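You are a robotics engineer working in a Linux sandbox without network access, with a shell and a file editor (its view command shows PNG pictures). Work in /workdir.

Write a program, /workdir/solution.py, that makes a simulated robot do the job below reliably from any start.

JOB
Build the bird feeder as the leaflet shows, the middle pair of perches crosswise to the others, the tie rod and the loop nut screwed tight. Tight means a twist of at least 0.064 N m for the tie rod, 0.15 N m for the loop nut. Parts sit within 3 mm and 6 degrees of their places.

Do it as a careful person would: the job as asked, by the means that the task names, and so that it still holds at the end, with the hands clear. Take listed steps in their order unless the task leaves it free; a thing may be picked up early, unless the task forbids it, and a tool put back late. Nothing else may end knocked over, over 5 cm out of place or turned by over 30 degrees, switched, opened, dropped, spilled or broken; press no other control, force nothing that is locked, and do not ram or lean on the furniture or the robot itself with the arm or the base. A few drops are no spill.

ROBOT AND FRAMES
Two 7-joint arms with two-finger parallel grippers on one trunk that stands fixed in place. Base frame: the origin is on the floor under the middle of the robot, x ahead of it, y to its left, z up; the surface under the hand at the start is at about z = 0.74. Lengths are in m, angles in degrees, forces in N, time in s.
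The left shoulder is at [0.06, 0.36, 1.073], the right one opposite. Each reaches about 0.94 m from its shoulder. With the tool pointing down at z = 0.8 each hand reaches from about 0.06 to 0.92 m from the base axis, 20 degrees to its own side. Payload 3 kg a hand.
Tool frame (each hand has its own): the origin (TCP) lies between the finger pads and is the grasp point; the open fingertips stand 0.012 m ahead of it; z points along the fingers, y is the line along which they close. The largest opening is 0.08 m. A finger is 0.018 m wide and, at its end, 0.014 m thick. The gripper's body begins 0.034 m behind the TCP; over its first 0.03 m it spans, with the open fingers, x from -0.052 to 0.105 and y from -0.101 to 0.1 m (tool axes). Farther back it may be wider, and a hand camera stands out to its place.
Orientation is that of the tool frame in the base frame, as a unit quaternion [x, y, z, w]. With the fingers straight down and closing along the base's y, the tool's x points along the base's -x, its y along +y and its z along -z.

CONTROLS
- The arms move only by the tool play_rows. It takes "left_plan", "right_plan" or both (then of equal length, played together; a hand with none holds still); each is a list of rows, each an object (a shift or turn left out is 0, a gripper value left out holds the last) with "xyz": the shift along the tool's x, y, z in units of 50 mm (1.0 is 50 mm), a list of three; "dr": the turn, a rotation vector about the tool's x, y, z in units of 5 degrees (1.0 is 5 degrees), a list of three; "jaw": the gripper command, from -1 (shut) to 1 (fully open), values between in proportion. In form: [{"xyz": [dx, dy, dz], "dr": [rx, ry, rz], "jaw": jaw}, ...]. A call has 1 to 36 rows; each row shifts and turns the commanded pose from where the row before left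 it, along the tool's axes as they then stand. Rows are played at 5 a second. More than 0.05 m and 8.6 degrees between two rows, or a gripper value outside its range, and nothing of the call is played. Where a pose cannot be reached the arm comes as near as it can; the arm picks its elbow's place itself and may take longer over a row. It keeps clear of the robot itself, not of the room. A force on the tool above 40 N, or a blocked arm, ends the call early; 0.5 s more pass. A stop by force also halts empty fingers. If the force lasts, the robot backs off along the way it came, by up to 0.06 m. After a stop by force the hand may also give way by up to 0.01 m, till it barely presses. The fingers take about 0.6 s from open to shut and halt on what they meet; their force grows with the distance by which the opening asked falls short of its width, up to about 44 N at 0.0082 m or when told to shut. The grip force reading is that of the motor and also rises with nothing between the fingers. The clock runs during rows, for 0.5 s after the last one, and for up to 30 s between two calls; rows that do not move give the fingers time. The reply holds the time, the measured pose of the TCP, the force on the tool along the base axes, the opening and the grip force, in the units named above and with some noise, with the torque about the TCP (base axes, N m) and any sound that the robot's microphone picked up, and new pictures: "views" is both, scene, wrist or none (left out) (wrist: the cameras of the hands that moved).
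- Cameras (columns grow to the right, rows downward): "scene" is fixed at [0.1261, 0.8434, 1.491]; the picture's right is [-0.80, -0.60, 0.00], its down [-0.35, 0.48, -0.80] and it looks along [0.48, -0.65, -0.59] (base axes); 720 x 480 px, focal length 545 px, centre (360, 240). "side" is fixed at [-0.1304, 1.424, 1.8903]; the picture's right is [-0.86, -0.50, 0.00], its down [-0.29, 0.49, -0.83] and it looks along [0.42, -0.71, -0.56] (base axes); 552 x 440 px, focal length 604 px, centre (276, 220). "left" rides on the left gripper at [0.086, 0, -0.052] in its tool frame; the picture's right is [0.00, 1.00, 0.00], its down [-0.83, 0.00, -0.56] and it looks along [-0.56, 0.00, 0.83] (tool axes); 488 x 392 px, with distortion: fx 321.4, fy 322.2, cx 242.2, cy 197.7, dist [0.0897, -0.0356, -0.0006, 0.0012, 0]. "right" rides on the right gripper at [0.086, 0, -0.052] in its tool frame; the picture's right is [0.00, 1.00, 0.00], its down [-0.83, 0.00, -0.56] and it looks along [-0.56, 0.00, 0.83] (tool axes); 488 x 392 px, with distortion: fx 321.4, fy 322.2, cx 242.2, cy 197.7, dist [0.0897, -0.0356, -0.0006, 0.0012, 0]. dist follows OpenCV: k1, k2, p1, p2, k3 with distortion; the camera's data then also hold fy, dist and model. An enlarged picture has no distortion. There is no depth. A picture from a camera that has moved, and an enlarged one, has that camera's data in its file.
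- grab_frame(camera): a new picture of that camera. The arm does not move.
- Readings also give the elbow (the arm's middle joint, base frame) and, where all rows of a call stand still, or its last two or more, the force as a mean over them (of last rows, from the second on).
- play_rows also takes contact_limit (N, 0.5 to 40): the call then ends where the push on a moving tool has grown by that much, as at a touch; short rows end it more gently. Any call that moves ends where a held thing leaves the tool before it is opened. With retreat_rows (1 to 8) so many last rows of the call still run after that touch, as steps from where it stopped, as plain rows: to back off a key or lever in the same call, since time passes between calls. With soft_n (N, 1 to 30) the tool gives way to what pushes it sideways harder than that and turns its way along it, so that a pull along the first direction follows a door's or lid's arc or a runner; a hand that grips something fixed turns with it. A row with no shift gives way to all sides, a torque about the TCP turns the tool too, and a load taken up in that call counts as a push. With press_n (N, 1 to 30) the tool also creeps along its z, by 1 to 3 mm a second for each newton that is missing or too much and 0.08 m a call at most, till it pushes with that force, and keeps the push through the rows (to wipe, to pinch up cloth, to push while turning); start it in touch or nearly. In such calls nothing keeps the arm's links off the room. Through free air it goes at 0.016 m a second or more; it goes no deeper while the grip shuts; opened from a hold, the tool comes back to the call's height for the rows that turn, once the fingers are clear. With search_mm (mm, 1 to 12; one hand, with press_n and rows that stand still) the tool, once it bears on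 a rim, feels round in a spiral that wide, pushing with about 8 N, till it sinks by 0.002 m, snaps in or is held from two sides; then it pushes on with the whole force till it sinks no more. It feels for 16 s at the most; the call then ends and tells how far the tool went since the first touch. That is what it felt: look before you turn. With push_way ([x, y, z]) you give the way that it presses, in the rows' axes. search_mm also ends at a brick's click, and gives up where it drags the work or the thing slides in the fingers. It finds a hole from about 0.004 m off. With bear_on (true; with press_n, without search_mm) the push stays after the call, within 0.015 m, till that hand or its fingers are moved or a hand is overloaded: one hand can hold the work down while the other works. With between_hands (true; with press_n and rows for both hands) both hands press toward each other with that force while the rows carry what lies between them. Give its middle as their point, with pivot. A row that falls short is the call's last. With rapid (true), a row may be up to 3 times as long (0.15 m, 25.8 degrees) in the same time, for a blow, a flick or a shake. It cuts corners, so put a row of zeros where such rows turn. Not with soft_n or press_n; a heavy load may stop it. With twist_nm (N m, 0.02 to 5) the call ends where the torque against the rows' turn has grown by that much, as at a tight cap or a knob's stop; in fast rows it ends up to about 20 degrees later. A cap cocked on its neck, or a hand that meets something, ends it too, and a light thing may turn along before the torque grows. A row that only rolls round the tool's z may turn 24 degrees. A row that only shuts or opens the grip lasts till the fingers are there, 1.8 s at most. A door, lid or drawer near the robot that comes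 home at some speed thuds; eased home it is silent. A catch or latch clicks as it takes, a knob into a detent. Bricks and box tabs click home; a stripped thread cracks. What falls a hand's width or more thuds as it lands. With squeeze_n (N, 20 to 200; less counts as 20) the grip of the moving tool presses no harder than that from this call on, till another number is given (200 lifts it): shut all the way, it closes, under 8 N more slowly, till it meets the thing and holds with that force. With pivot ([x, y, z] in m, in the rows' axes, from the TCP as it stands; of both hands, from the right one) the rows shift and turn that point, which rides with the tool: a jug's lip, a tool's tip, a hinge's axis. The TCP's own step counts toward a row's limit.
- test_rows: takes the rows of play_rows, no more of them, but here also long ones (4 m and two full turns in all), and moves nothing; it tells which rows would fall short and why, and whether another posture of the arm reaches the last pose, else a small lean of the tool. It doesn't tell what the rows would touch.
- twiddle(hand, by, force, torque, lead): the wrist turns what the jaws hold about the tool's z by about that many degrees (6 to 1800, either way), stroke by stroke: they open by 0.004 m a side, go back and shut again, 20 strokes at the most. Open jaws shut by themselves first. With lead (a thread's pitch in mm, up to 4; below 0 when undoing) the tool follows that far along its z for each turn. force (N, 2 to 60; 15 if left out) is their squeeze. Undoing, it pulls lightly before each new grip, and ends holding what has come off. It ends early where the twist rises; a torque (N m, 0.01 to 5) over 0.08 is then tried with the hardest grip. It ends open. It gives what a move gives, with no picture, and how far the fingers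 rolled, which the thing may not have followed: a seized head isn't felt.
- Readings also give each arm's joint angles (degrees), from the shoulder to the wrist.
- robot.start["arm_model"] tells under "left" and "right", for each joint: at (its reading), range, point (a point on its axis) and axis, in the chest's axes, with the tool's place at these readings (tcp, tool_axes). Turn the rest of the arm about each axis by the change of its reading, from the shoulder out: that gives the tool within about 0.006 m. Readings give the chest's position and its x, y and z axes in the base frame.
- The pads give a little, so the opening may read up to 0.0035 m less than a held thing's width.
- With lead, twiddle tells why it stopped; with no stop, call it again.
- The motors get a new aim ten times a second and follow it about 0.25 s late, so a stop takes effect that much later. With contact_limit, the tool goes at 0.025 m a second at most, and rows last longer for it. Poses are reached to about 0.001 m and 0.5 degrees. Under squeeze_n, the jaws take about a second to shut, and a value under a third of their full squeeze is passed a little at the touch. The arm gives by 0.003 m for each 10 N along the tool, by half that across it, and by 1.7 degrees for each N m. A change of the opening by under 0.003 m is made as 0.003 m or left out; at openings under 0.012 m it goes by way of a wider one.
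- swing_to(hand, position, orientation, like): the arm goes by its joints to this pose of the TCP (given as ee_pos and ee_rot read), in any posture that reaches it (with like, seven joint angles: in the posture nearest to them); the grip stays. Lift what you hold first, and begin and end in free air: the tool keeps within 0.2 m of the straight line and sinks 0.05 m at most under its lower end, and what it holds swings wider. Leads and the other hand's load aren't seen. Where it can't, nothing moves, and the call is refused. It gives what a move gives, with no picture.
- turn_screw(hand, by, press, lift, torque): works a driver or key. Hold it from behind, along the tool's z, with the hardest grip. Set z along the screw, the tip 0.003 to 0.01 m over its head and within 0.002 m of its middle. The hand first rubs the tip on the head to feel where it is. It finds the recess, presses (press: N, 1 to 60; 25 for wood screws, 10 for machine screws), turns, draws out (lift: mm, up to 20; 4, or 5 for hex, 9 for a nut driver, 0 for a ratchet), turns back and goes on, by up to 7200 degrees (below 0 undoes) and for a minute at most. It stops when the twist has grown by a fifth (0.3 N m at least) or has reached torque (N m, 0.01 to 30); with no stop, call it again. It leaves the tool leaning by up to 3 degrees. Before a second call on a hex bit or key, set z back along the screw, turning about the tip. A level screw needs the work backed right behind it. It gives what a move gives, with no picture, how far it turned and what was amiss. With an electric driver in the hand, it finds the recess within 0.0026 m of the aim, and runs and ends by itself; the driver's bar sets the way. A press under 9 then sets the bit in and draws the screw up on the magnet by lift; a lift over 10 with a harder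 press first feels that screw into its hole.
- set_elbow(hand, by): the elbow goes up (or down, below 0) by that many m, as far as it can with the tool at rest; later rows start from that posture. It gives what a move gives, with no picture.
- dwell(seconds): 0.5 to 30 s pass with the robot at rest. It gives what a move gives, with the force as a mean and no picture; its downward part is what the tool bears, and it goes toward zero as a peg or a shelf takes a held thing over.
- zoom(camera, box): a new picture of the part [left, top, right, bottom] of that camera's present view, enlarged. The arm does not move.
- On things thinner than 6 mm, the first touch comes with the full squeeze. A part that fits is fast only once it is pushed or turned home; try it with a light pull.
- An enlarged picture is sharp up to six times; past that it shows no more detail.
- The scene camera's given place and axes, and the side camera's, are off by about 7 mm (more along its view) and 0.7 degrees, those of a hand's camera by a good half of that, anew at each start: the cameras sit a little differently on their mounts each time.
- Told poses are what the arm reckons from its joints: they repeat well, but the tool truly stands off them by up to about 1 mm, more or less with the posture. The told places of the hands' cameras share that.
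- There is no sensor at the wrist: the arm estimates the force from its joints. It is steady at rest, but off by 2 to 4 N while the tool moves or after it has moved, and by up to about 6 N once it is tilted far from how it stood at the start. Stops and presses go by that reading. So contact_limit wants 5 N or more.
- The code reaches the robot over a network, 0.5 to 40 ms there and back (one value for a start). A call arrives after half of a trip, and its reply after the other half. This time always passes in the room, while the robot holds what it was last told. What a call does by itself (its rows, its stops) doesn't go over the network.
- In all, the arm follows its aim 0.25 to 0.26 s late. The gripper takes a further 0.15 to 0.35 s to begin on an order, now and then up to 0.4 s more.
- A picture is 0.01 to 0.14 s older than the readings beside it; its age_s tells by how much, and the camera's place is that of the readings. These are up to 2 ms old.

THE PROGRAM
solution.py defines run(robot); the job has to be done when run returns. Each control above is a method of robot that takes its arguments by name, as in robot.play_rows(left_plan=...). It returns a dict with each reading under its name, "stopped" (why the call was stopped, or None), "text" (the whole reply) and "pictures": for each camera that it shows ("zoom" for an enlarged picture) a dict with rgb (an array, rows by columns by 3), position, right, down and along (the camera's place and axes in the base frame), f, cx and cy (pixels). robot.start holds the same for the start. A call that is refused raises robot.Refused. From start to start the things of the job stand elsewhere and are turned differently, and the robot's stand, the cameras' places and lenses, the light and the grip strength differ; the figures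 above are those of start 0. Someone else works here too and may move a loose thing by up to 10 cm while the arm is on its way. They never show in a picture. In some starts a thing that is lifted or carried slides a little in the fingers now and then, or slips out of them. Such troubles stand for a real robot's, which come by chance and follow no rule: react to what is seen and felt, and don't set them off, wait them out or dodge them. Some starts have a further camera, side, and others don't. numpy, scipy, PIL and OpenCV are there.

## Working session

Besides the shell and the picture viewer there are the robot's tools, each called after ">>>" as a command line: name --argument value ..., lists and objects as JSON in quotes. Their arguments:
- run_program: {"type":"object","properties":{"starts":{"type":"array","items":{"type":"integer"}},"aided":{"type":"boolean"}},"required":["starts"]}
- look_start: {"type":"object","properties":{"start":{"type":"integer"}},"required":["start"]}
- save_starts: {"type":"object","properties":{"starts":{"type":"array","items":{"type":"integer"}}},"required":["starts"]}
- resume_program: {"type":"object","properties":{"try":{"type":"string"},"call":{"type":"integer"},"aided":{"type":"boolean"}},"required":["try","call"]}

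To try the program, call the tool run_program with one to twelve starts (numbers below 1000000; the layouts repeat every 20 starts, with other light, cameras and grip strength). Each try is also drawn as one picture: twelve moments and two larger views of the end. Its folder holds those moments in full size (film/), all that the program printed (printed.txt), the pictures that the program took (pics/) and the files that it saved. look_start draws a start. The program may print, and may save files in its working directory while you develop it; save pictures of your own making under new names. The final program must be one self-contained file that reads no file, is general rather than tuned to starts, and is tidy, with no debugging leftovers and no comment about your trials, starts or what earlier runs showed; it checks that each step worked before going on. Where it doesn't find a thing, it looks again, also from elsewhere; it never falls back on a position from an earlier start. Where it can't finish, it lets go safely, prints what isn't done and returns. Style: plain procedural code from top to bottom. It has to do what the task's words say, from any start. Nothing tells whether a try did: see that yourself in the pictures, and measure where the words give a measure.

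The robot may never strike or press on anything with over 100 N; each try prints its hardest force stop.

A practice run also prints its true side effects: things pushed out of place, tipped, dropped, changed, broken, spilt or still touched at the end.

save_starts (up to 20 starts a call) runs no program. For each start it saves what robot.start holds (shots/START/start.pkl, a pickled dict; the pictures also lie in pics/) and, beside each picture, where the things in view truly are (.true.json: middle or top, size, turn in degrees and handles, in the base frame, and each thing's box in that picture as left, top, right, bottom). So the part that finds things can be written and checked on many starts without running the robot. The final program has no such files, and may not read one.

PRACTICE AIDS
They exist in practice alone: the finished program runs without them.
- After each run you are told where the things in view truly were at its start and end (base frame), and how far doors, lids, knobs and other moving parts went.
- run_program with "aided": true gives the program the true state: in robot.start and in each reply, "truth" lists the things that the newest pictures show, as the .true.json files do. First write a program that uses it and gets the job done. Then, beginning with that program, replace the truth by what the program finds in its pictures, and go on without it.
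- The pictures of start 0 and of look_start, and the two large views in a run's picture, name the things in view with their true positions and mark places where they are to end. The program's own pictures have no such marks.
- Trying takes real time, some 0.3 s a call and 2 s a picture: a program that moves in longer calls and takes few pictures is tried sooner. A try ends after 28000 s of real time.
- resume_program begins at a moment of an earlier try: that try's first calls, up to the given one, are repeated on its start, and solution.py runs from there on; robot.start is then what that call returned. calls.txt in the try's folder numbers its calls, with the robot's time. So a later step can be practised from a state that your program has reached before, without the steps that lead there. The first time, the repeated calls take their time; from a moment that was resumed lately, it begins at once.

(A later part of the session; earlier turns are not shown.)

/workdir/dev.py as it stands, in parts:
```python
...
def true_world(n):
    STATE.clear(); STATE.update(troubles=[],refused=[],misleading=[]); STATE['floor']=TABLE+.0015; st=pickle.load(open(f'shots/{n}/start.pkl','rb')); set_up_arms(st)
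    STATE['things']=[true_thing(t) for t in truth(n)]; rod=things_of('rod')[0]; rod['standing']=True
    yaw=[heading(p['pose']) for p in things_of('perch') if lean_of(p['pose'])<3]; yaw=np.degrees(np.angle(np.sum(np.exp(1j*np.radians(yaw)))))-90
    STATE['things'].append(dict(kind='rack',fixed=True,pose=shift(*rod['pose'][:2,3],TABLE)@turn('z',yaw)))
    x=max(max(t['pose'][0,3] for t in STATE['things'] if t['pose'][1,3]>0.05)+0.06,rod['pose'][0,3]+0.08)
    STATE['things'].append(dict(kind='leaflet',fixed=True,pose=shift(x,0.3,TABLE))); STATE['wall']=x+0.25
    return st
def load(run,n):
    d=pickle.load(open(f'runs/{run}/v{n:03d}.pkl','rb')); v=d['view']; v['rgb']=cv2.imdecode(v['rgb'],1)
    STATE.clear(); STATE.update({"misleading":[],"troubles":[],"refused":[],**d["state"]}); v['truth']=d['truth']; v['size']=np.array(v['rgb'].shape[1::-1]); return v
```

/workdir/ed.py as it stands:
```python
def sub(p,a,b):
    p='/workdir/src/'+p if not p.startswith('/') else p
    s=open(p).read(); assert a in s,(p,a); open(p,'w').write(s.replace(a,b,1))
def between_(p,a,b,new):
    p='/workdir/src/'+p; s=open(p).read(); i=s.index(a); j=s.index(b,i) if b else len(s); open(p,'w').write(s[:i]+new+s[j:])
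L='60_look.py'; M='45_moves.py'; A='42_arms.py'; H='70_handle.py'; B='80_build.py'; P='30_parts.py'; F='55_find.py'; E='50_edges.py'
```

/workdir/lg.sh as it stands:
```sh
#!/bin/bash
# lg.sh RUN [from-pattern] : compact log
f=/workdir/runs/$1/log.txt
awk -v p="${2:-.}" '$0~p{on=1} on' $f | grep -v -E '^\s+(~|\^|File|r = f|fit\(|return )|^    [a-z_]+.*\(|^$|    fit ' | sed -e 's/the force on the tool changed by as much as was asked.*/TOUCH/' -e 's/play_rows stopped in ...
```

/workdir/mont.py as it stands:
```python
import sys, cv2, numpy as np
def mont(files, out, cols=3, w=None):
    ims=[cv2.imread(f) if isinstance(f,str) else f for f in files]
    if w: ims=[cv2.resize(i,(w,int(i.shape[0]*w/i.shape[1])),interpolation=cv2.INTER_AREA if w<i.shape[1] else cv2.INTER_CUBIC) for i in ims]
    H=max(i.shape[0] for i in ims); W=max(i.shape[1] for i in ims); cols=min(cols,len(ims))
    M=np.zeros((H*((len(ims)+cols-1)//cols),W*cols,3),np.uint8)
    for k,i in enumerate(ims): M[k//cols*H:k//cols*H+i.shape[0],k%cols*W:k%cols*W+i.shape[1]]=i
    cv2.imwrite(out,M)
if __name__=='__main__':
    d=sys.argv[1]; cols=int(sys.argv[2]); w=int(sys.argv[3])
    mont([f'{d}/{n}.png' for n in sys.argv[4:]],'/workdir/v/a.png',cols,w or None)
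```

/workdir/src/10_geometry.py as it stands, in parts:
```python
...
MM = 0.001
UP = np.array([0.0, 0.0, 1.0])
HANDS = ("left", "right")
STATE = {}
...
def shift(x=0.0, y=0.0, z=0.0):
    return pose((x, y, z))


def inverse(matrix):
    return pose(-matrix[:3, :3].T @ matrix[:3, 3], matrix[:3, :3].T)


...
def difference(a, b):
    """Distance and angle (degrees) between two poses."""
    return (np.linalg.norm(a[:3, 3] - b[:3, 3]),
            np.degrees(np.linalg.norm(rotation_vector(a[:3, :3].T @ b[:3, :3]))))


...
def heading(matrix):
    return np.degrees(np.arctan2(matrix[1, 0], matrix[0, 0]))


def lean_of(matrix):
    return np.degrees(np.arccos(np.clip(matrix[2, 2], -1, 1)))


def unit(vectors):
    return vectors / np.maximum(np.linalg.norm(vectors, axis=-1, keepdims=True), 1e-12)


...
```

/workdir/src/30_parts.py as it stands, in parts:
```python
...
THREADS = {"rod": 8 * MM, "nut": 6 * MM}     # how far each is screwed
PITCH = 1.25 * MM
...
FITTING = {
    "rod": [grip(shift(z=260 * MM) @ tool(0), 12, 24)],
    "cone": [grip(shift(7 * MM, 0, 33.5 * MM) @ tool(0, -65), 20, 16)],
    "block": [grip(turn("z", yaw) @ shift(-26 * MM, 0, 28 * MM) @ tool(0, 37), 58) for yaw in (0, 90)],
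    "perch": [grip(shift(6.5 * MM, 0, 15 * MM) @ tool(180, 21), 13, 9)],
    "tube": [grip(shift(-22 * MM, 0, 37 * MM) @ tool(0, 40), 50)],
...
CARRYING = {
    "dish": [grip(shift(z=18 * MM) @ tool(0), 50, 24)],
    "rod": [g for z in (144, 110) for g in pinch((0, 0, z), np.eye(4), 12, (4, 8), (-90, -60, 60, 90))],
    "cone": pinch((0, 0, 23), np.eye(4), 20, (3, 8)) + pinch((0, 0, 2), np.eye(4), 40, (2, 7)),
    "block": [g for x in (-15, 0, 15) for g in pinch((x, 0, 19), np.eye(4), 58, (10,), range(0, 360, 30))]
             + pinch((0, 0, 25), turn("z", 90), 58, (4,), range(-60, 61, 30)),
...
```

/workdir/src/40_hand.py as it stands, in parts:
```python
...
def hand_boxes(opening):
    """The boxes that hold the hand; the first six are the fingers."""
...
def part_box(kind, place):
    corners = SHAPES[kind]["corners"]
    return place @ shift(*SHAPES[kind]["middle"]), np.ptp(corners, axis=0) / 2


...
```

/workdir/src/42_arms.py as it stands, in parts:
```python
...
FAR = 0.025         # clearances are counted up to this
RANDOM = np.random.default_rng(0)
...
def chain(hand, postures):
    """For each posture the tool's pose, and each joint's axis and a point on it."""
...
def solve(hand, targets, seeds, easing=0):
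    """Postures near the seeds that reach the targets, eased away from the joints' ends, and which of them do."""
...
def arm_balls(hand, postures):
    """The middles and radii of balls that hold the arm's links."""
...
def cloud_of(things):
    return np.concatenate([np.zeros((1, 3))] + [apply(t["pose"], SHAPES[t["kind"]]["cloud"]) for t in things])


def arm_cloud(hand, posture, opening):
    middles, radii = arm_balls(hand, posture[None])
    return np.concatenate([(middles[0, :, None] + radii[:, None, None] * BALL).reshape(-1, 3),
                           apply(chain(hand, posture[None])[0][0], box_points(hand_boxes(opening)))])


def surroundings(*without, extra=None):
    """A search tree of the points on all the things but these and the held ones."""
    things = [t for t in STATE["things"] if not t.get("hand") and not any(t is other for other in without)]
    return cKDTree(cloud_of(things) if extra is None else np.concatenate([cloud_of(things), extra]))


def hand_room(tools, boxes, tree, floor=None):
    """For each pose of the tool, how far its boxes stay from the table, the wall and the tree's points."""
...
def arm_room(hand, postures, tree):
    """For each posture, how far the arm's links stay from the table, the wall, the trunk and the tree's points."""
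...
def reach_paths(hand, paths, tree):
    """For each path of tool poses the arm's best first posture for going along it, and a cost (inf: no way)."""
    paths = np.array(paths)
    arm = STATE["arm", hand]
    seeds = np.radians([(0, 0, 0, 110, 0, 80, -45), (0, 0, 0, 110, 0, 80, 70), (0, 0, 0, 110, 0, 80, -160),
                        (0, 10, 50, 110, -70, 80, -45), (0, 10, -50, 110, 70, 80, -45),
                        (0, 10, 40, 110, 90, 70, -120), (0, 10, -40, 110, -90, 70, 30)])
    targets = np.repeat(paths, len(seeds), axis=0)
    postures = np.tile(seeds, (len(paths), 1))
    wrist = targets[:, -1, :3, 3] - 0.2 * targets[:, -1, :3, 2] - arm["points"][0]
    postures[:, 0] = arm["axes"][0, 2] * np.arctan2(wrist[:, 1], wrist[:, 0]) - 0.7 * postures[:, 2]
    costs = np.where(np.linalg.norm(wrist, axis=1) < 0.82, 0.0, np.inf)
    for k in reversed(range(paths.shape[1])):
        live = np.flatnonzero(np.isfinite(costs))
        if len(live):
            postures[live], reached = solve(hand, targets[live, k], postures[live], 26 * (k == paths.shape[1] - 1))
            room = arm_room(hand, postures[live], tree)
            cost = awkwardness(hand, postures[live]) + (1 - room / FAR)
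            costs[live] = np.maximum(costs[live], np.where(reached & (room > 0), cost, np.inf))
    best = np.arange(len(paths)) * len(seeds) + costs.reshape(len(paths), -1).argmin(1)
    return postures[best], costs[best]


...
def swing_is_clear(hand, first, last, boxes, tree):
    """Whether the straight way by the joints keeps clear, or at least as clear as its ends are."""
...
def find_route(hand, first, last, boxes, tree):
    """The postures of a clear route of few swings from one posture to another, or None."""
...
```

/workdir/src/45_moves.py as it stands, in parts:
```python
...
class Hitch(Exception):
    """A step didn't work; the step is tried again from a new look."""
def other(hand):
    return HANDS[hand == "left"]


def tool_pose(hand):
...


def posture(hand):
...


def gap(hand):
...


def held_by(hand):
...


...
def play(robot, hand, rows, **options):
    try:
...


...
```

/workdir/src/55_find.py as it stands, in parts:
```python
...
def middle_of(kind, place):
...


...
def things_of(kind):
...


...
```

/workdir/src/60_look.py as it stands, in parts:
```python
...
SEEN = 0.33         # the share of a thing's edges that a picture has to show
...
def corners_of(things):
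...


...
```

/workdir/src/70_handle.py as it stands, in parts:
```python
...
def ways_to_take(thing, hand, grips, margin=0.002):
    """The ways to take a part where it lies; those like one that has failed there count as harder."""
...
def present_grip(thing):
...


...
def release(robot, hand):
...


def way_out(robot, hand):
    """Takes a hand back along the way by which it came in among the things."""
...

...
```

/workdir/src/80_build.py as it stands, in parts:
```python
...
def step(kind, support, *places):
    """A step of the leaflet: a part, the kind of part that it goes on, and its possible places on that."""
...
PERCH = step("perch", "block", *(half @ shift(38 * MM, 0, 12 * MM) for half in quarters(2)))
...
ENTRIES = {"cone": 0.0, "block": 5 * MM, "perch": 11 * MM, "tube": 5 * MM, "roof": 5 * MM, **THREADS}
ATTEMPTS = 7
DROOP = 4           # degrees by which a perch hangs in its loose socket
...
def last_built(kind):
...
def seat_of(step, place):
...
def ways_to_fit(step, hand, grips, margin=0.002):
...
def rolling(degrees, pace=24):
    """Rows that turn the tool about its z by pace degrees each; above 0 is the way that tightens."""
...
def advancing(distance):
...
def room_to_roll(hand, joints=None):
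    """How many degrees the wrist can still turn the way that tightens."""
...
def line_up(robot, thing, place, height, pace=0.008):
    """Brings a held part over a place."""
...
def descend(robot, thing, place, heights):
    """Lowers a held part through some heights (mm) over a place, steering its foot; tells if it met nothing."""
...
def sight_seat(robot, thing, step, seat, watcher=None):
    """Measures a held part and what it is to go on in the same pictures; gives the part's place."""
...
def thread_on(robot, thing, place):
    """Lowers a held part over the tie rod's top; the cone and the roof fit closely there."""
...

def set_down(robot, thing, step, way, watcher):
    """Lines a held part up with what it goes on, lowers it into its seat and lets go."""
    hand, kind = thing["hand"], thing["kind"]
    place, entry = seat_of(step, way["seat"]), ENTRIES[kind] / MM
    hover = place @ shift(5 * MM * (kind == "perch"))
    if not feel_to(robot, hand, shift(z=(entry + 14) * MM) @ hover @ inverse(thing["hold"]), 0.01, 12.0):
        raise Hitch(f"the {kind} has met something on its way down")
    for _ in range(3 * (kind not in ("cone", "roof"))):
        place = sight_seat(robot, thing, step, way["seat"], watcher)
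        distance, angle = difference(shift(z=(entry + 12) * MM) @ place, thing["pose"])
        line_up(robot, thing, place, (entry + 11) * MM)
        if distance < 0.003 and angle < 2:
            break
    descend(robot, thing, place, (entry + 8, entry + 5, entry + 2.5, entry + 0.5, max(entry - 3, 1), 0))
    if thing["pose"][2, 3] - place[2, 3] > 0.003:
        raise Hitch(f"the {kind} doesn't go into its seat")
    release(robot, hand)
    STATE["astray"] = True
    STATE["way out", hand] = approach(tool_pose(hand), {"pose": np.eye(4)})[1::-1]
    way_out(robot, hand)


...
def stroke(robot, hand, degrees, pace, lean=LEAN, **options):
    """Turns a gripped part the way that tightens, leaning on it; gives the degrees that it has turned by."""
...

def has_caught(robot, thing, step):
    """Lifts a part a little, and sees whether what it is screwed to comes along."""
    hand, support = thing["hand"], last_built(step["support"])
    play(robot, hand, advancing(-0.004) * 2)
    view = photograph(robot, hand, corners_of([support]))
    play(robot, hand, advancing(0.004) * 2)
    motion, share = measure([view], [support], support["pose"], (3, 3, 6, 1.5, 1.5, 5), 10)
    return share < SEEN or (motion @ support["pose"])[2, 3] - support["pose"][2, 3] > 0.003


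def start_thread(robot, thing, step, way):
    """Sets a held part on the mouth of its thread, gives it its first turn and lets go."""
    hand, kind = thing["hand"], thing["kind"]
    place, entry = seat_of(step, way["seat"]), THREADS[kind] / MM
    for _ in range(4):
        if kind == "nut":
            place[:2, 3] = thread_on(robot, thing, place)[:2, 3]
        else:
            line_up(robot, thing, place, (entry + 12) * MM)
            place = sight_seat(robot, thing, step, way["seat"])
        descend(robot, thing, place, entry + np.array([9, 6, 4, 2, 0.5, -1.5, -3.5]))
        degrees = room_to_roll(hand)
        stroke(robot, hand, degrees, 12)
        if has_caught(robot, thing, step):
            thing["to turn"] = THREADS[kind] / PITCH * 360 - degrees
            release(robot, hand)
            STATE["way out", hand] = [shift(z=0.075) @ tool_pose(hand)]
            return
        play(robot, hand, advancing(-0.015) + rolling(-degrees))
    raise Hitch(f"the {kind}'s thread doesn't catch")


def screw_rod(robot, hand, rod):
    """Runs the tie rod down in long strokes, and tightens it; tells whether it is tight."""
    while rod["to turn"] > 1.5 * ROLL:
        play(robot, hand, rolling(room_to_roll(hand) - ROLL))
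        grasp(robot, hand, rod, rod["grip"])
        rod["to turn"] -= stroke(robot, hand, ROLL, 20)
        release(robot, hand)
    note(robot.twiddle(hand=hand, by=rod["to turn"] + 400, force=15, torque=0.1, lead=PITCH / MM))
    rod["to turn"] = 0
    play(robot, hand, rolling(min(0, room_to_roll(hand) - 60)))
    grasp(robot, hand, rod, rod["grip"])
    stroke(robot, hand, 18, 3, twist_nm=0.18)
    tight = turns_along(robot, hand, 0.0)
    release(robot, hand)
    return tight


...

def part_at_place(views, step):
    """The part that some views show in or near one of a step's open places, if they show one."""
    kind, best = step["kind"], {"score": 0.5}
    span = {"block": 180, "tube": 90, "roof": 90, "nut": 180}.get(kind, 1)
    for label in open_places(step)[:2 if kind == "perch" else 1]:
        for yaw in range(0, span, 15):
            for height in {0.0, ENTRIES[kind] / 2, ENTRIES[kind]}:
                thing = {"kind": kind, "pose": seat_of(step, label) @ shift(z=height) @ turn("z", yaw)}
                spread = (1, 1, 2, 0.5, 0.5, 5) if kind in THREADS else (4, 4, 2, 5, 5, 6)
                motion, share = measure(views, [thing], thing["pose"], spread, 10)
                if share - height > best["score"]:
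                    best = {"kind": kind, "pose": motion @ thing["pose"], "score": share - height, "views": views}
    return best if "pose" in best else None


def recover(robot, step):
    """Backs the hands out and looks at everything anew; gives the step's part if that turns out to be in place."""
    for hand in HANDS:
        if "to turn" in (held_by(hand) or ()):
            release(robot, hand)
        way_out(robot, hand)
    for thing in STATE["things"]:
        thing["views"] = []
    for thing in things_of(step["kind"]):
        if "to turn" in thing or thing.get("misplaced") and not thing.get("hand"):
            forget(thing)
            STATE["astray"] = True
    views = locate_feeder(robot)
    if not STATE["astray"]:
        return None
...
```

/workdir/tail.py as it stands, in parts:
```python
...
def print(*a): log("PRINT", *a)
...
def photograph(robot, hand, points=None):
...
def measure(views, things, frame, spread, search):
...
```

```bash
cd /workdir && grep -n "forearm" runs/024_start26/log.txt runs/024_start26/printed.txt | cut -c1-420; ./lg.sh 024_start26 "STEP 6" 170 | head -22; sed -n '/c449 v105/,/c467 v111/p' runs/024_start26/log.txt | cut -c1-150; sed -n 176,223p src/42_arms.py; python3 vw.py 024_start26:110 024_start26:111 024_start26:140:raw 024_start26:141:raw
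```

```text
runs/024_start26/log.txt:384:[1072s c596 v139]   ! play_rows stopped in row 3 (left hand): the arm was blocked (forearm on something outside); the comm the left forearm leant on something, up to 45 N hardest press of base, trunk or arm so far: 45 N stops so far: 1
runs/024_start26/log.txt:385:[1075s c598 v139]   ! play_rows stopped in row 2 (left hand): the force on the tool changed by as much as was asked; the c the left forearm leant on something, up to 28 N hardest press of base, trunk or arm so far: 45 N stops so far: 1
[602s c340 v73] STEP 6 block
[608s c344 v74]   looked block [('block', 0.47, 'err [ 0.2 -0.8 -0.5] lean 0.1/0 yaw 113.7/-67.0')]
[614s c347 v75]   sharpen left block err [-0.1 -0.2  0.3] lean 0.2/0 yaw 113.6/-67.0
[623s c353 v75]   grasp left block 0.0582
[625s c355 v76]   hold err [ 0.4 -0.7  0.7] lean 0.3/0 yaw 113.6/-67.0
[625s c356 v76]   ! swing_to stopped (left hand): the held thing left the tool; the commanded pose is now the measured  
[627s c356 v76] PRINT Fitting the block: the block has slipped out of the fingers.
[627s c356 v76] checkpoint h1 cpu 99 real 673
[639s c361 v78]   located err [ 0.  -1.6  0. ] lean 0.0/0 yaw -94.5/-94.0
[639s c361 v78]   at place None
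[682s c384 v88]   looked block []
[689s c387 v89]   looked block [('block', 0.46, 'err [-0.2 -0.2 -0.2] lean 0.0/0 yaw 65.2/-115.0')]
[695s c390 v90]   sharpen left block err [ 0.1 -0.2  0.2] lean 0.2/0 yaw -115.0/-115.0
[702s c394 v90]   grasp left block 0.0582
[704s c396 v91]   hold err [ 0.9 -0.9  1. ] lean 0.1/0 yaw -115.5/-116.0
[709s c400 v92]   hold err [-0.3 -1.  -0.2] lean 0.6/0 yaw 176.1/176.0
[709s c401 v93]   rod top [0.6148 0.2552 1.0407] axis [0.615  0.2544]
[718s c404 v94]   hold err [-0.2 -0.3  1. ] lean 0.5/0 yaw 176.6/176.0
[718s c404 v94]   support err [ 0.8 -0.3  0.9] lean 0.0/0 yaw -93.5/176.0
[719s c406 v95]   hold err [-0.1 -0.5  0.2] lean 0.3/0 yaw 176.0/176.0
[719s c406 v95]   support err [ 0.7 -0.5  0.7] lean 0.0/0 yaw -93.6/176.0
[726s c413 v95]   descend True [-0.4 -0.3  0.4] [0.7, 0.3, -1.0]
[817s c449 v105]   watcher left [0.4366 0.4647 0.9487] perch way 177
[819s c451 v106]     fit block [106] 0.82 [-0.   1.7 -0.1] [ 0.1 -0.  -0.8]
[819s c452 v107]     fit block [107] 0.75 [ 1.5 -1.4 -1.1] [-0.1  0.2  0.3]
[819s c452 v107]     fit perch [106, 107] 0.57 [1.5 0.5 1. ] [-0.3  1.2 -0.4]
[819s c452 v107]     fit perch [106, 107] 0.57 [1.6 0.5 1. ] [-0.5  1.2 -0.3]
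[819s c452 v107]   hold err [-1.   0.4 -1. ] lean 0.2/3 yaw 177.3/177.0
[819s c452 v107]   support err [0.4 0.6 0.1] lean 0.0/0 yaw -3.8/176.0
[821s c454 v108]     fit block [108] 0.88 [ 0.1 -0.  -0.1] [ 0.  -0.1 -0.1]
[821s c455 v109]     fit block [109] 0.73 [ 1.2 -1.3 -1.1] [-0.   0.3  0.4]
[821s c455 v109]     fit perch [108, 109] 0.54 [1.7 0.3 1.2] [-0.2  1.2 -0.5]
[821s c455 v109]     fit perch [108, 109] 0.54 [1.6 0.3 1.2] [-0.5  1.2 -0.4]
[821s c455 v109]   hold err [-1.2  0.4 -0.2] lean 0.5/2 yaw 176.3/176.0
[821s c455 v109]   support err [0.5 0.6 0.1] lean 0.0/0 yaw -3.8/176.0
[829s c462 v109]   descend True [0.2 0.1 0.3] [0.2, -1.2, 1.8]
[834s c466 v110]     fit block [110] 0.69 [ 3.3 -1.6 -1.1] [-0.1  0.2  0.1]
[834s c467 v111]     fit block [111] 0.85 [ 1.9 -0.2 -0.4] [ 0.   0.  -0.3]
        room = measure()
        least = np.minimum(room[0] + 0.15 * gone, room[-1] + 0.15 * (gone[-1] - gone)) - 0.001
        if np.any(room < np.minimum(least, wanted)):
            return False
    return True


def find_route(hand, first, last, boxes, tree):
    """The postures of a clear route of few swings from one posture to another, or None."""
    if swing_is_clear(hand, first, last, boxes, tree):
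        return [last]
    nodes, verdicts = [first, last], {(0, 1): False}
    for count in (0, 10, 20, 30, 40, 40):
        ends = np.array([first, last, (first + last) / 2])
        tools = chain(hand, ends)[0]
        home = unit((STATE["arm", hand]["points"][0] - tools[:, :3, 3]) * (1, 1, 0))
        picks = [(k, rise * UP + back * home[k]) for k in range(3)
                 for rise, back in ((0.08, 0), (0.2, 0), (0.33, 0), (0.1, 0.12), (0.28, 0.12))]
        if count:
            picks = [(k % 3, RANDOM.uniform((-0.2, -0.2, 0), (0.1, 0.2, 0.4))) for k in range(count)]
        postures, reached = solve(hand, np.array([shift(*offset) @ tools[k] for k, offset in picks]),
                                  [ends[k] for k, _ in picks], 5)
        if count:
            postures, reached = np.vstack([postures, STATE["home", hand]]), np.append(reached, True)
        reached &= (arm_room(hand, postures, tree) > 0.01) & (hand_room(chain(hand, postures)[0], boxes, tree) > 0.015)
        nodes += list(postures[reached])
        lengths = np.abs(np.array(nodes)[:, None] - np.array(nodes)).max(2) + 0.8
        for _ in range(60 + 4 * count):
            for pair, clear in verdicts.items():
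                if not clear:
                    lengths[pair] = lengths[pair[::-1]] = 0
            before = dijkstra(lengths, indices=1, return_predecessors=True)[1]
            if before[0] < 0:
                break
            route = [0]
            while route[-1] != 1:
                route.append(before[route[-1]])
            for a, b in zip(route, route[1:]):
                pair = (min(a, b), max(a, b))
                if pair not in verdicts:
                    verdicts[pair] = swing_is_clear(hand, nodes[a], nodes[b], boxes, tree)
                if not verdicts[pair]:
                    break
            else:
                return [nodes[k] for k in route[1:]]
    return None
```

View /workdir/v/a.png

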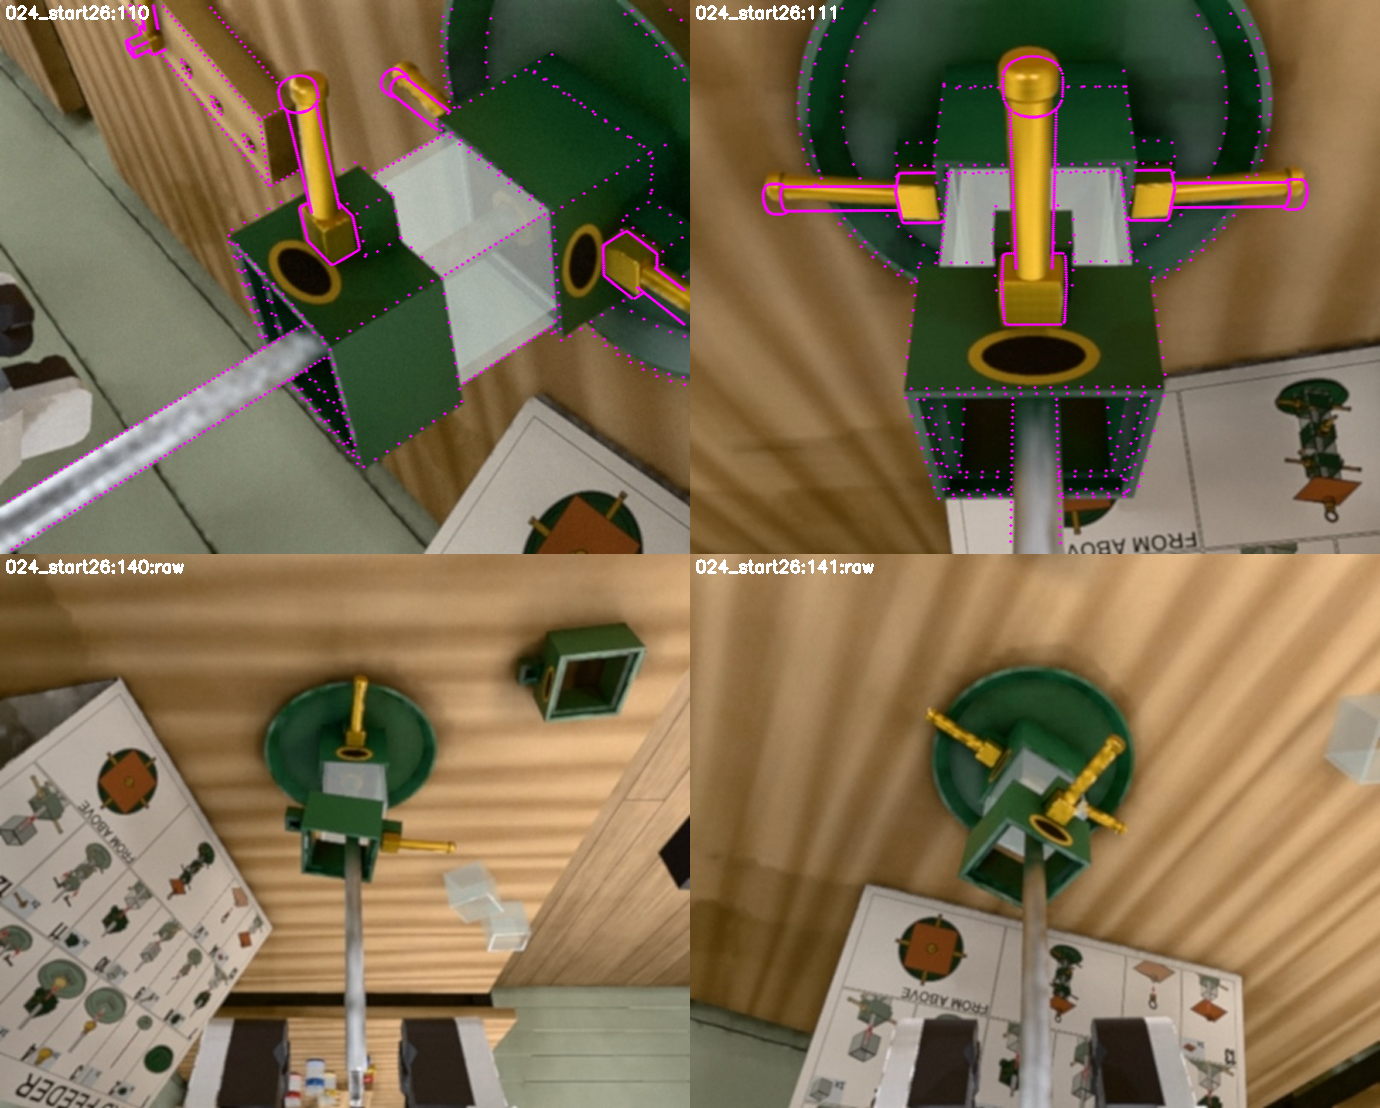

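```bash
cd /workdir && cat > t23.py <<'EOF'
exec(open('dev.py').read())
for n in (135,136,138):
    v=load('024_start26',n); h='left'; q=posture(h); rod=cKDTree(cloud_of([last_built('rod')]))
    m,r=arm_balls(h,q[None]); print(n,np.degrees(q).round(0),tool_pose(h)[:3,3],((rod.query(m[0])[0]-r)*1000).round(0))
s,_,_=pickle.load(open('runs/024_start26/cp_h5.pkl','rb')); STATE.update(s); q=posture(h)
m,r=arm_balls(h,q[None]); print(np.degrees(q).round(0),tool_pose(h)[:3,3],((rod.query(m[0])[0]-r)*1000).round(0), hand_room(tool_pose(h)[None],hand_boxes(.013),rod))
print(m[0].round(3))
print(FAR)
EOF
python3 t23.py; ./lg.sh 024_start20 "STEP 10" 170 | head -12; ./lg.sh 024_start27 "STEP 8" 170 | head -30
```

```text
135 [ 16.  49.  29.  95. 105.  44.  31.] [ 0.5787 -0.1958  0.8945] [385. 327. 265. 239. 181. 228. 200. 195. 162. 209. 166. 196. 243.]
136 [ -15.   40.   30.   92.  -15.   74. -165.] [0.6637 0.25   0.8848] [417. 397. 314.  50.  83.  55.  24. 103.  87.  22. 157. 233. 310.]
138 [ -17.   33.   30.  104.  -17.   60. -163.] [0.6592 0.2512 0.8857] [436. 434. 352.  19.  52.  43.  17. 119. 107.  10. 183. 261. 341.]
[ -17.   34.   30.  105.  -18.   56. -162.] [0.6581 0.2511 0.8681] [433. 428. 346.  14.  39.  32.   1. 107.  95.  -8. 172. 251. 331.] [0.]
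[[0.146 0.385 1.204]
 [0.231 0.411 1.334]
 [0.299 0.389 1.294]
 [0.687 0.248 1.025]
 [0.698 0.247 1.084]
 [0.637 0.336 1.083]
 [0.593 0.224 1.09 ]
 [0.56  0.36  1.159]
 [0.523 0.267 1.164]
 [0.615 0.28  1.087]
 [0.482 0.34  1.223]
 [0.429 0.364 1.278]
 [0.376 0.388 1.333]]
0.025
[781s c471 v106] STEP 10 block
[787s c474 v107]   looked block [('block', 0.47, 'err [ 0.9  0.1 -0.2] lean 0.2/0 yaw 76.3/-104.0')]
[793s c477 v108]   sharpen left block err [0.7 0.4 0.3] lean 0.3/0 yaw 75.9/-104.0
[801s c481 v108] PRINT Fitting the block: the fingers have missed the block.
[801s c481 v108] checkpoint h1 cpu 111 real 839
[819s c488 v110]   located err [0.7 0.8 0. ] lean 0.0/0 yaw 50.1/139.0
[827s c493 v112]   looked block []
[829s c495 v113]   looked block [('block', 0.51, 'err [-0.3 -0.3 -0. ] lean 0.1/0 yaw 87.3/-93.0')]
[837s c498 v114]   sharpen left block err [-0.2  0.2  0.2] lean 0.3/0 yaw 87.3/-93.0
[845s c504 v114]   grasp left block 0.058
[847s c506 v115]   hold err [-0.2  0.4  0.4] lean 0.3/0 yaw 87.4/-93.0
[851s c510 v116]   hold err [ 0.5 -0.1  0.4] lean 0.1/0 yaw 140.5/-40.0
[612s c370 v84] STEP 8 perch
[620s c374 v85]   looked perch [('perch', 0.9, 'err [ 1.6 -0.4 -1.7] lean 2.1/2 yaw -178.4/178.0'), ('perch', 0.77, 'err [ 1.   0.5 -0.5] lean 2.0/2 yaw 178.4/178.0')]
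[629s c377 v86]   sharpen right perch err [ 1.3  0.1 -0.3] lean 1.7/2 yaw 178.0/178.0
[636s c383 v86]   grasp right perch 0.0129
[639s c385 v87]   hold err [ 1.  -0.3  0.3] lean 1.6/2 yaw 178.5/178.0
[651s c391 v87]   put down right
[659s c396 v88]   looked perch [('perch', 0.77, 'err [ 1.   0.5 -0.5] lean 2.0/2 yaw 178.4/177.0'), ('perch', 0.74, 'err [ 1.  -0.7 -0.2] lean 13.0/13 yaw 0.2/0.0')]
[665s c399 v89]   sharpen left perch err [ 0.9 -0.8 -0.2] lean 13.2/13 yaw 0.2/0.0
[672s c404 v89]   grasp left perch 0.0129
[675s c406 v90]   hold err [0.6 0.2 0.4] lean 13.0/13 yaw 0.3/0.0
[675s c406 v90] PRINT Fitting the perch: the left arm finds no clear way.
[675s c406 v90] checkpoint h1 cpu 92 real 723
[693s c411 v92]   located err [1.5 0.4 0. ] lean 0.0/0 yaw 0.7/-89.0
[693s c412 v93]   hold err [0.3 0.2 0.6] lean 21.5/21 yaw -180.0/180.0
[706s c417 v93]   watcher right [ 0.4245 -0.181   0.949 ] perch way -179
[708s c420 v95]   hold err [-0.1 -0.6 -0.1] lean 0.4/0 yaw -179.9/-180.0
[708s c420 v95]   support err [ 0.1 -0.3  0. ] lean 0.0/0 yaw -179.5/0.0
[709s c423 v97]   hold err [0.2 0.1 0.4] lean 0.1/0 yaw -179.4/-179.0
[709s c423 v97]   support err [ 0.2 -0.2  0.2] lean 0.0/0 yaw -179.5/0.0
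[716s c430 v97]   descend True [ 0.2 -0.2  0.2] [-1.5, 1.7, 1.8]
[720s c435 v99]   seated True err [-0.1  0.5  0.4] lean 5.4/5 yaw -179.6/-179.0
[720s c435 v99] checkpoint s9 cpu 105 real 780
[720s c435 v99] STEP 9 tube
[724s c436 v99] PRINT Looking from elsewhere: the left arm finds no clear way
[724s c436 v99] PRINT Looking from elsewhere: the left arm finds no clear way
[724s c436 v99] PRINT Looking from elsewhere: the left arm finds no clear way
[724s c436 v99] PRINT Looking from elsewhere: the left arm finds no clear way
[724s c436 v99] PRINT Fitting the tube: no camera can be brought to look there.
[724s c436 v99] checkpoint h2 cpu 108 real 785
[742s c441 v101]   located err [0.3 0.  0. ] lean 0.0/0 yaw 1.0/-89.0
```

```bash
cd /workdir && cat > t24.py <<'EOF'
exec(open('dev.py').read())
def why(hand, first, last, boxes, tree):
    shares = np.linspace(0, 1, 6 + int(np.abs(last - first).max() / 0.035)); postures = first + shares[:, None] * (last - first)
    tools = chain(hand, postures)[0]; line = tools[0, :3, 3] + shares[:, None] * (tools[-1, :3, 3] - tools[0, :3, 3])
    return dict(dev=np.linalg.norm(tools[:, :3, 3] - line, axis=1).max().round(3), sink=(tools[:, 2, 3].min()-tools[[0, -1], 2, 3].min()).round(3), arm=(arm_room(hand,postures,tree)[[0,-1]]*1000).round(), armmin=round(arm_room(hand,postures,tree).min()*1000), hand=(hand_room(tools,boxes,tree)[[0,-1]]*1000).round(), handmin=round(hand_room(tools,boxes,tree).min()*1000))
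def case(run,cp,hand,goal):
    s,_,_=pickle.load(open(f'runs/{run}/cp_{cp}.pkl','rb')); STATE.clear(); STATE.update({"misleading":[],**s}); print(run,cp,'refused',len(STATE['refused'])); ref=STATE['refused']; STATE['refused']=[]
    g=goal(); thing, idle = held_by(hand), other(hand)
    boxes = hand_boxes(gap(hand)) + ([part_box(thing["kind"], thing["hold"])] if thing else [])
    tree = surroundings(extra=arm_cloud(idle, posture(idle), gap(idle)))
    print(' from',np.degrees(posture(hand)).round(),tool_pose(hand)[:3,3],'to',np.degrees(g).round(),chain(hand,g[None])[0][0,:3,3],'idle at',tool_pose(idle)[:3,3]); print(' ',why(hand,posture(hand),g,boxes,tree))
    for r in ref: print('  ref',np.degrees(r[1]).round(),np.degrees(r[2]).round())
    out=[]
    for k in range(6):
        t0=time.time(); r=find_route(hand,posture(hand),g,boxes,tree); out.append((r and len(r),round(time.time()-t0,1)))
    print(' ',out)
fit=lambda h:(lambda:ways_to_fit(PERCH,h,[present_grip(held_by(h))],0.0005)[0]['posture'])
case('024_start27','h1','left',fit('left')); case('024_start26','h2','right',fit('right')); case('024_start26','h3','right',fit('right'))
case('024_start27','h2','left',lambda:STATE['home','left'])
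EOF
python3 t24.py
```

```text
024_start27 h1 refused 0
 from [   8.   50.   28.   83.   -3.   81. -146.] [0.5686 0.0204 0.8445] to [ 44.  -5.  -3. 156. -49.  20.  87.] [0.3781 0.0673 0.9094] idle at [ 0.3298 -0.5803  1.1696]
  {'dev': np.float64(0.045), 'sink': np.float64(-0.002), 'arm': array([25., 25.]), 'armmin': -10, 'hand': array([25.,  7.]), 'handmin': 0}
  [(None, 1.4), (3, 1.5), (4, 2.4), (None, 1.6), (None, 1.2), (None, 1.5)]
024_start26 h2 refused 0
 from [  8.  34.   8. 109. -44.  24.  73.] [ 0.71   -0.1814  0.8526] to [ 49.  51.   7.  68. -33.  52.  75.] [0.5694 0.2576 0.9112] idle at [0.3306 0.5794 1.1698]
  {'dev': np.float64(0.054), 'sink': np.float64(0.0), 'arm': array([25., 22.]), 'armmin': 22, 'hand': array([25., 10.]), 'handmin': 0}
  [(None, 0.8), (2, 0.7), (2, 0.8), (3, 0.5), (None, 0.9), (2, 0.6)]
024_start26 h3 refused 0
 from [-13. -42. -20. 140. -13.  80. -26.] [ 0.33   -0.5799  1.1702] to [ 48.  52.   9.  67. -32.  53.  74.] [0.5699 0.2572 0.9098] idle at [0.3308 0.5799 1.1698]
  {'dev': np.float64(0.277), 'sink': np.float64(0.0), 'arm': array([25., 24.]), 'armmin': 24, 'hand': array([25.,  8.]), 'handmin': 0}
  [(3, 0.2), (3, 0.7), (None, 0.5), (3, 0.2), (2, 0.3), (3, 0.4)]
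024_start27 h2 refused 0
 from [ 45. -12.  -0. 158. -39.  24.  79.] [0.3665 0.066  0.9425] to [-13. -42. -20. 139. -13.  81. -26.] [0.33 0.58 1.17] idle at [ 0.3304 -0.5798  1.1699]
  {'dev': np.float64(0.136), 'sink': np.float64(0.0), 'arm': array([16., 25.]), 'armmin': 16, 'hand': array([19., 25.]), 'handmin': 0}
  [(None, 0.5), (None, 0.5), (None, 0.6), (None, 0.5), (None, 0.5), (None, 0.5)]
```

```bash
cd /workdir && cat > e32.py <<'EOF'
from ed import *
between_(A,'def find_route(',None,'''def waypoints(hand, first, last, count):
    """Postures to go by: with the tool drawn up, back or in from the ends of a way, or so many picked at random."""
    ends = np.array([first, last, (first + last) / 2])
    tools = chain(hand, ends)[0]
    inward = unit((STATE["arm", hand]["points"][0] - tools[:, :3, 3]) * (1, 1, 0))
    picks = [(k, rise * UP + pull * inward[k] - back * tools[k, :3, 2]) for k in range(3) for rise, pull, back in
             ((0.08, 0, 0), (0.2, 0, 0), (0.33, 0, 0), (0.1, 0.12, 0), (0.28, 0.12, 0), (0, 0, 0.08), (0, 0, 0.18))]
    if count:
        picks = [(k % 3, RANDOM.uniform((-0.2, -0.2, 0), (0.2, 0.2, 0.4)) * RANDOM.uniform(0.3, 1)) for k in range(count)]
    postures, reached = solve(hand, np.array([shift(*offset) @ tools[k] for k, offset in picks]),
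                              [ends[k] for k, _ in picks], 5)
    nudged = ends[np.arange(count) % 2] + RANDOM.normal(0, 0.25, (count, 7))
    return np.vstack([postures[reached], np.clip(nudged, *STATE["arm", hand]["limits"].T)]
                     + [STATE["home", hand]] * (count == 10))


def find_route(hand, first, last, boxes, tree):
    """The postures of a clear route of few swings from one posture to another, or None."""
    if swing_is_clear(hand, first, last, boxes, tree):
        return [last]
    nodes, verdicts = [first, last], {(0, 1): False}
    for count in (0, 10, 20, 30, 40, 60, 60):
        postures = waypoints(hand, first, last, count)
        nodes += list(postures[(arm_room(hand, postures, tree) > 0.01)
                               & (hand_room(chain(hand, postures)[0], boxes, tree) > 0.015)])
        lengths = np.abs(np.array(nodes)[:, None] - np.array(nodes)).max(2) ** 1.2 + 0.8
        for pair in verdicts:
            lengths[pair] = lengths[pair[::-1]] = lengths[pair] * verdicts[pair]
        for _ in range(40 + 3 * len(nodes)):
            before = dijkstra(lengths, indices=1, return_predecessors=True)[1]
            if before[0] < 0:
                break
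            route = [0]
            while route[-1] != 1:
                route.append(before[route[-1]])
            for pair in map(tuple, np.sort(np.column_stack([route[:-1], route[1:]]))):
                if pair not in verdicts:
                    verdicts[pair] = swing_is_clear(hand, nodes[pair[0]], nodes[pair[1]], boxes, tree)
                if not verdicts[pair]:
                    lengths[pair] = lengths[pair[::-1]] = 0
                    break
            else:
                return [nodes[k] for k in route[1:]]
    return None


''')
EOF
python3 e32.py; python3 t24.py | grep -E "^024|\[\("; sed -n 28,60p src/42_arms.py
```

```text
024_start27 h1 refused 0
  [(3, 1.1), (3, 1.7), (3, 0.3), (4, 1.4), (4, 4.2), (4, 3.2)]
024_start26 h2 refused 0
  [(2, 0.3), (2, 1.6), (2, 0.9), (2, 0.3), (3, 0.2), (3, 0.3)]
024_start26 h3 refused 0
  [(3, 0.4), (3, 0.2), (4, 0.3), (3, 0.8), (3, 0.6), (3, 0.3)]
024_start27 h2 refused 0
  [(3, 0.4), (3, 0.3), (2, 0.2), (3, 0.4), (3, 0.9), (3, 0.4)]
        step = np.tile(np.eye(4), (len(postures), 1, 1))
        step[:, :3, :3] += np.sin(angle) * cross + (1 - np.cos(angle)) * (cross @ cross)
        step[:, :3, 3] = point - step[:, :3, :3] @ point
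        frames = frames @ step
    return frames @ arm["tool"], axes, points


def strain(hand, postures):
    """How near each joint is to the ends of its range, from -1 to 1."""
    limits = STATE["arm", hand]["limits"]
    return (postures - limits.mean(1)) / (np.ptp(limits, axis=1) / 2)


def awkwardness(hand, postures):
    relative = strain(hand, postures)
    return np.sum(relative ** 6, -1) + 0.6 * relative[..., 2] ** 2 + 0.6 * relative[..., 0] ** 2


def solve(hand, targets, seeds, easing=0):
    """Postures near the seeds that reach the targets, eased away from the joints' ends, and which of them do."""
    postures, limits = np.array(seeds), STATE["arm", hand]["limits"]
    for count in range(easing + 14):
        tools, axes, points = chain(hand, postures)
        error = np.hstack([targets[:, :3, 3] - tools[:, :3, 3],
                           0.3 * rotation_vector(targets[:, :3, :3] @ tools[:, :3, :3].transpose(0, 2, 1))])
        reached = np.abs(error).max(1) < 2e-4
        if count >= easing and reached.all():
            break
        motion = np.concatenate([np.cross(axes, tools[:, None, :3, 3] - points), 0.3 * axes], 2)
        relative = strain(hand, postures)
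        pull = -(0.5 * relative ** 5 + [0.1, 0, 0.1, 0, 0.03, 0, 0] * relative) * (count < easing)
        free = motion * np.where(np.abs(relative) > 0.999, 0.1, 1.0)[..., None]
        wanted = error - np.einsum("nji,nj->ni", motion, pull)
```

```bash
cd /workdir && cat > e33.py <<'EOF'
from ed import *
between_(B,'def has_caught(','def screw_rod(','''def has_caught(robot, thing, step):
    """Lifts a part a little, and sees whether what it is screwed to comes along."""
    hand, support = thing["hand"], last_built(step["support"])
    low, lifts = tool_pose(hand)[2, 3], 0
    while tool_pose(hand)[2, 3] - low < 0.005 and lifts < 7:
        play(robot, hand, advancing(-0.003))
        lifts += 1
    view = photograph(robot, hand, corners_of([support]))
    play(robot, hand, advancing(0.003) * lifts)
    motion, share = measure([view], [support], support["pose"], (3, 3, 6, 1.5, 1.5, 5), 10)
    return share < SEEN or (motion @ support["pose"])[2, 3] - support["pose"][2, 3] > 0.0028


def start_thread(robot, thing, step, way):
    """Sets a held part on the mouth of its thread, gives it its first turn and lets go."""
    hand, kind = thing["hand"], thing["kind"]
    place, entry = seat_of(step, way["seat"]), THREADS[kind] / MM
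    for _ in range(4):
        if kind == "nut":
            place[:2, 3] = thread_on(robot, thing, place)[:2, 3]
        else:
            line_up(robot, thing, place, (entry + 12) * MM)
            place = sight_seat(robot, thing, step, way["seat"])
        descend(robot, thing, place, entry + np.array([9, 6, 4, 2, 0.5, -1.5, -3.5, -5.5, -7.5, -10]))
        degrees = room_to_roll(hand)
        thing["to turn"] = THREADS[kind] / PITCH * 360 - degrees
        stroke(robot, hand, degrees, 12)
        if has_caught(robot, thing, step):
            release(robot, hand)
            STATE["way out", hand] = [shift(z=0.075) @ tool_pose(hand)]
            return
        play(robot, hand, rolling(-degrees) + advancing(-0.015))
        del thing["to turn"]
    raise Hitch(f"the {kind}'s thread doesn't catch")


''')
sub(B,'''def set_down(robot, thing, step, way, watcher):''','''def check_way_down(thing, place):
    """Raises a hitch if the hand's body or the arm would touch something, with a part held as it is now."""
    hand, tree = thing["hand"], surroundings()
    tools = np.array([shift(z=height) @ place @ inverse(thing["hold"])
                      for height in np.linspace(thing["pose"][2, 3] - place[2, 3], 0, 6)])
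    postures, reached = solve(hand, tools, [posture(hand)] * len(tools))
    body = [(frame, half - MM) for frame, half in hand_boxes(gap(hand))[6:]]
    if not reached.all() or arm_room(hand, postures, tree).min() < 0.002 or hand_room(tools, body, tree).min() <= 0:
        raise Hitch(f"the {thing['kind']} has moved in the fingers, and leaves the arm no room")


def set_down(robot, thing, step, way, watcher):''')
sub(B,'''    hover = place @ shift(5 * MM * (kind == "perch"))
''','''    hover = place @ shift(5 * MM * (kind == "perch"))
    check_way_down(thing, place)
''')
sub(B,'''        distance, angle = difference(shift(z=(entry + 12) * MM) @ place, thing["pose"])
''','''        distance, angle = difference(shift(z=(entry + 12) * MM) @ place, thing["pose"])
        check_way_down(thing, place)
''')
sub(B,'ATTEMPTS = 7','ATTEMPTS = 9')
sub(A,'reached & (room > 0), cost','reached & (room > 0.007), cost')
sub(B,'''        if "to turn" in (held_by(hand) or ()):
            release(robot, hand)
        way_out(robot, hand)
''','''        back_out(robot, hand)
''')
sub(B,'''            if "to turn" in (held_by(hand) or ()):
                release(robot, hand)
            way_out(robot, hand)
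''','''            back_out(robot, hand)
''')
sub(B,'''def part_at_place(''','''def back_out(robot, hand):
    """Takes a hand out from among the things; a part that stands in its thread is left there."""
    if "to turn" in (held_by(hand) or ()):
        release(robot, hand)
        STATE["way out", hand] = [shift(z=0.075) @ tool_pose(hand)]
    way_out(robot, hand)


def part_at_place(''')
EOF
python3 e33.py; (python3 t13.py 0 1 2 3 4 5 6 7 8 9 > v/t13a.txt 2>&1 &) ; python3 t13.py 10 11 12 13 14 15 16 17 18 19 > v/t13b.txt 2>&1; sleep 20; cat v/t13a.txt v/t13b.txt | sed -E 's/\[d[^]]*\]//g; s/\([0-9.]+\)//g' | cut -c1-200
```

```text
0 ro:R co:relay bl:R pe:L pe:R tu:L bl:L pe:R pe:R60 tu:L bl:L pe:relay pe:relay tu:L ro:L nu:handl 19s
1 ro:R co:L bl:R pe:R pe:R180 tu:L bl:L pe:R pe:R90 tu:L bl:L pe:R pe:relay tu:R ro:L nu:handr 13s
2 ro:R co:L bl:L pe:R pe:L180 tu:L bl:L pe:L pe:R tu:L bl:L pe:L pe:NONE060 tu:L ro:L nu:handr 13s
3 ro:R co:L bl:L pe:R30 pe:R180 tu:L bl:R pe:R pe:R120 tu:L bl:L pe:L pe:R tu:L ro:R nu:handr 13s
4 ro:R co:L bl:L pe:R pe:R150 tu:L bl:L pe:R pe:R90 tu:L bl:L pe:relay pe:relay tu:L ro:L nu:handr 14s
5 ro:R co:L bl:R pe:R pe:R60 tu:L bl:L pe:R pe:R90 tu:L bl:L pe:R pe:relay tu:L ro:R nu:handr 13s
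6 ro:handr co:L bl:L pe:L pe:R tu:L bl:R pe:R pe:R90 tu:L bl:L pe:relay pe:relay tu:L ro:L nu:handr 16s
7 ro:R co:L bl:L pe:R pe:R60 tu:L bl:L pe:R pe:L tu:L bl:relay pe:relay pe:relay tu:L ro:L nu:handr 15s
8 ro:R co:L bl:L pe:L pe:R tu:R bl:L pe:R pe:R60 tu:L bl:L pe:relay pe:NONE0 tu:L ro:R nu:handr 13s
9 ro:R co:L bl:R pe:R60 pe:L tu:L bl:L pe:R90 pe:R180 tu:L bl:relay pe:relay pe:relay tu:L ro:R nu:handr 16s
10 ro:R co:relay bl:R pe:R60 pe:R180 tu:L bl:L pe:R pe:R90 tu:L bl:L pe:relay pe:relay tu:L ro:L nu:handr 19s
11 ro:R co:L bl:L pe:R30 pe:L tu:L bl:R pe:R pe:relay tu:L bl:relay pe:NONE0 pe:relay tu:L ro:L nu:handr 17s
12 ro:R co:L bl:L pe:L120 pe:R tu:L bl:L pe:R pe:R180 tu:L bl:L pe:L pe:relay tu:L ro:L nu:handr 14s
13 ro:R co:relay bl:L pe:R pe:R150 tu:L bl:L pe:R pe:R90 tu:L bl:L pe:R pe:relay tu:L ro:L nu:handr 19s
14 ro:R co:L bl:L pe:R pe:R120 tu:L bl:L pe:R pe:R90 tu:L bl:L pe:NONE0 pe:relay tu:L ro:L nu:handr 14s
15 ro:R co:L bl:R pe:R pe:L tu:L bl:L pe:L pe:R60 tu:L bl:L pe:relay pe:relay tu:L ro:L nu:handr 14s
16 ro:R co:L bl:L pe:L pe:R tu:L bl:L pe:L pe:R60 tu:L bl:R pe:relay pe:relay tu:L ro:L nu:handr 12s
17 ro:R co:L bl:R pe:L pe:R tu:L bl:L pe:R pe:R tu:L bl:L pe:relay pe:relay tu:L ro:R nu:handr 14s
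18 ro:R co:L bl:R pe:L pe:R tu:L bl:L pe:L pe:R60 tu:L bl:L pe:relay pe:NONE0 tu:L ro:L nu:handl 14s
19 ro:R co:relay bl:L pe:R pe:R150 tu:L bl:L pe:R pe:relay tu:L bl:R45 pe:relay pe:relay tu:L ro:R nu:handr 19s
```

```bash
cd /workdir && cat > t25.py <<'EOF'
exec(open('dev.py').read())
for n in map(int,sys.argv[1:]):
    true_world(n); rack=things_of('rack')[0]
    P=things_of('perch'); keep=[t for t in STATE['things'] if t['kind'] in('rack','leaflet','dish','roof')]
    for p in P:
        STATE['things']=keep+[p]
        w=[len(ways_to_take(p,h,FITTING['perch'])) for h in HANDS]; c=[len(ways_to_take(p,h,CARRYING['perch'],.0005)) for h in HANDS]
        if sum(w)==0: print(n,middle_of('perch',p['pose']),'lean %.0f yaw %.0f'%(lean_of(p['pose']),heading(p['pose'])),'rack',(inverse(rack['pose'])@p['pose'])[:3,3].round(3),w,c)
EOF
python3 t25.py 2 8 11 14 18; grep -n "NONE" t13.py | head -3
```

```text
2 [0.832 0.037 0.746] lean 13 yaw 86 rack [ 0.366 -0.167  0.012] [0, 0] [0, 0]
8 [ 0.592 -0.227  0.75 ] lean 180 yaw -177 rack [0.077 0.071 0.009] [0, 0] [2, 4]
11 [0.607 0.03  0.746] lean 13 yaw -26 rack [ 0.292 -0.077  0.012] [0, 0] [1, 1]
11 [ 0.488 -0.205  0.761] lean 2 yaw -180 rack [ 0.047 -0.     0.022] [0, 0] [13, 14]
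14 [ 0.504 -0.277  0.761] lean 2 yaw -172 rack [0.047 0.    0.022] [0, 0] [11, 12]
18 [ 0.672 -0.053  0.746] lean 13 yaw 19 rack [ 0.301 -0.01   0.012] [0, 0] [18, 19]
18 [ 0.55  -0.129  0.75 ] lean 180 yaw -174 rack [0.236 0.07  0.009] [0, 0] [4, 4]
18:            r=plan_relay(t,takes,fitters); ho=None if r else plan_handover(t,takes,fitters); how='relay' if r else 'hand'+ho['hand'][0] if ho else 'NONE%d'%len(takes); f=min((w for ws in fits.values() for w in ws),key=cost_of); c=f['cost']
```

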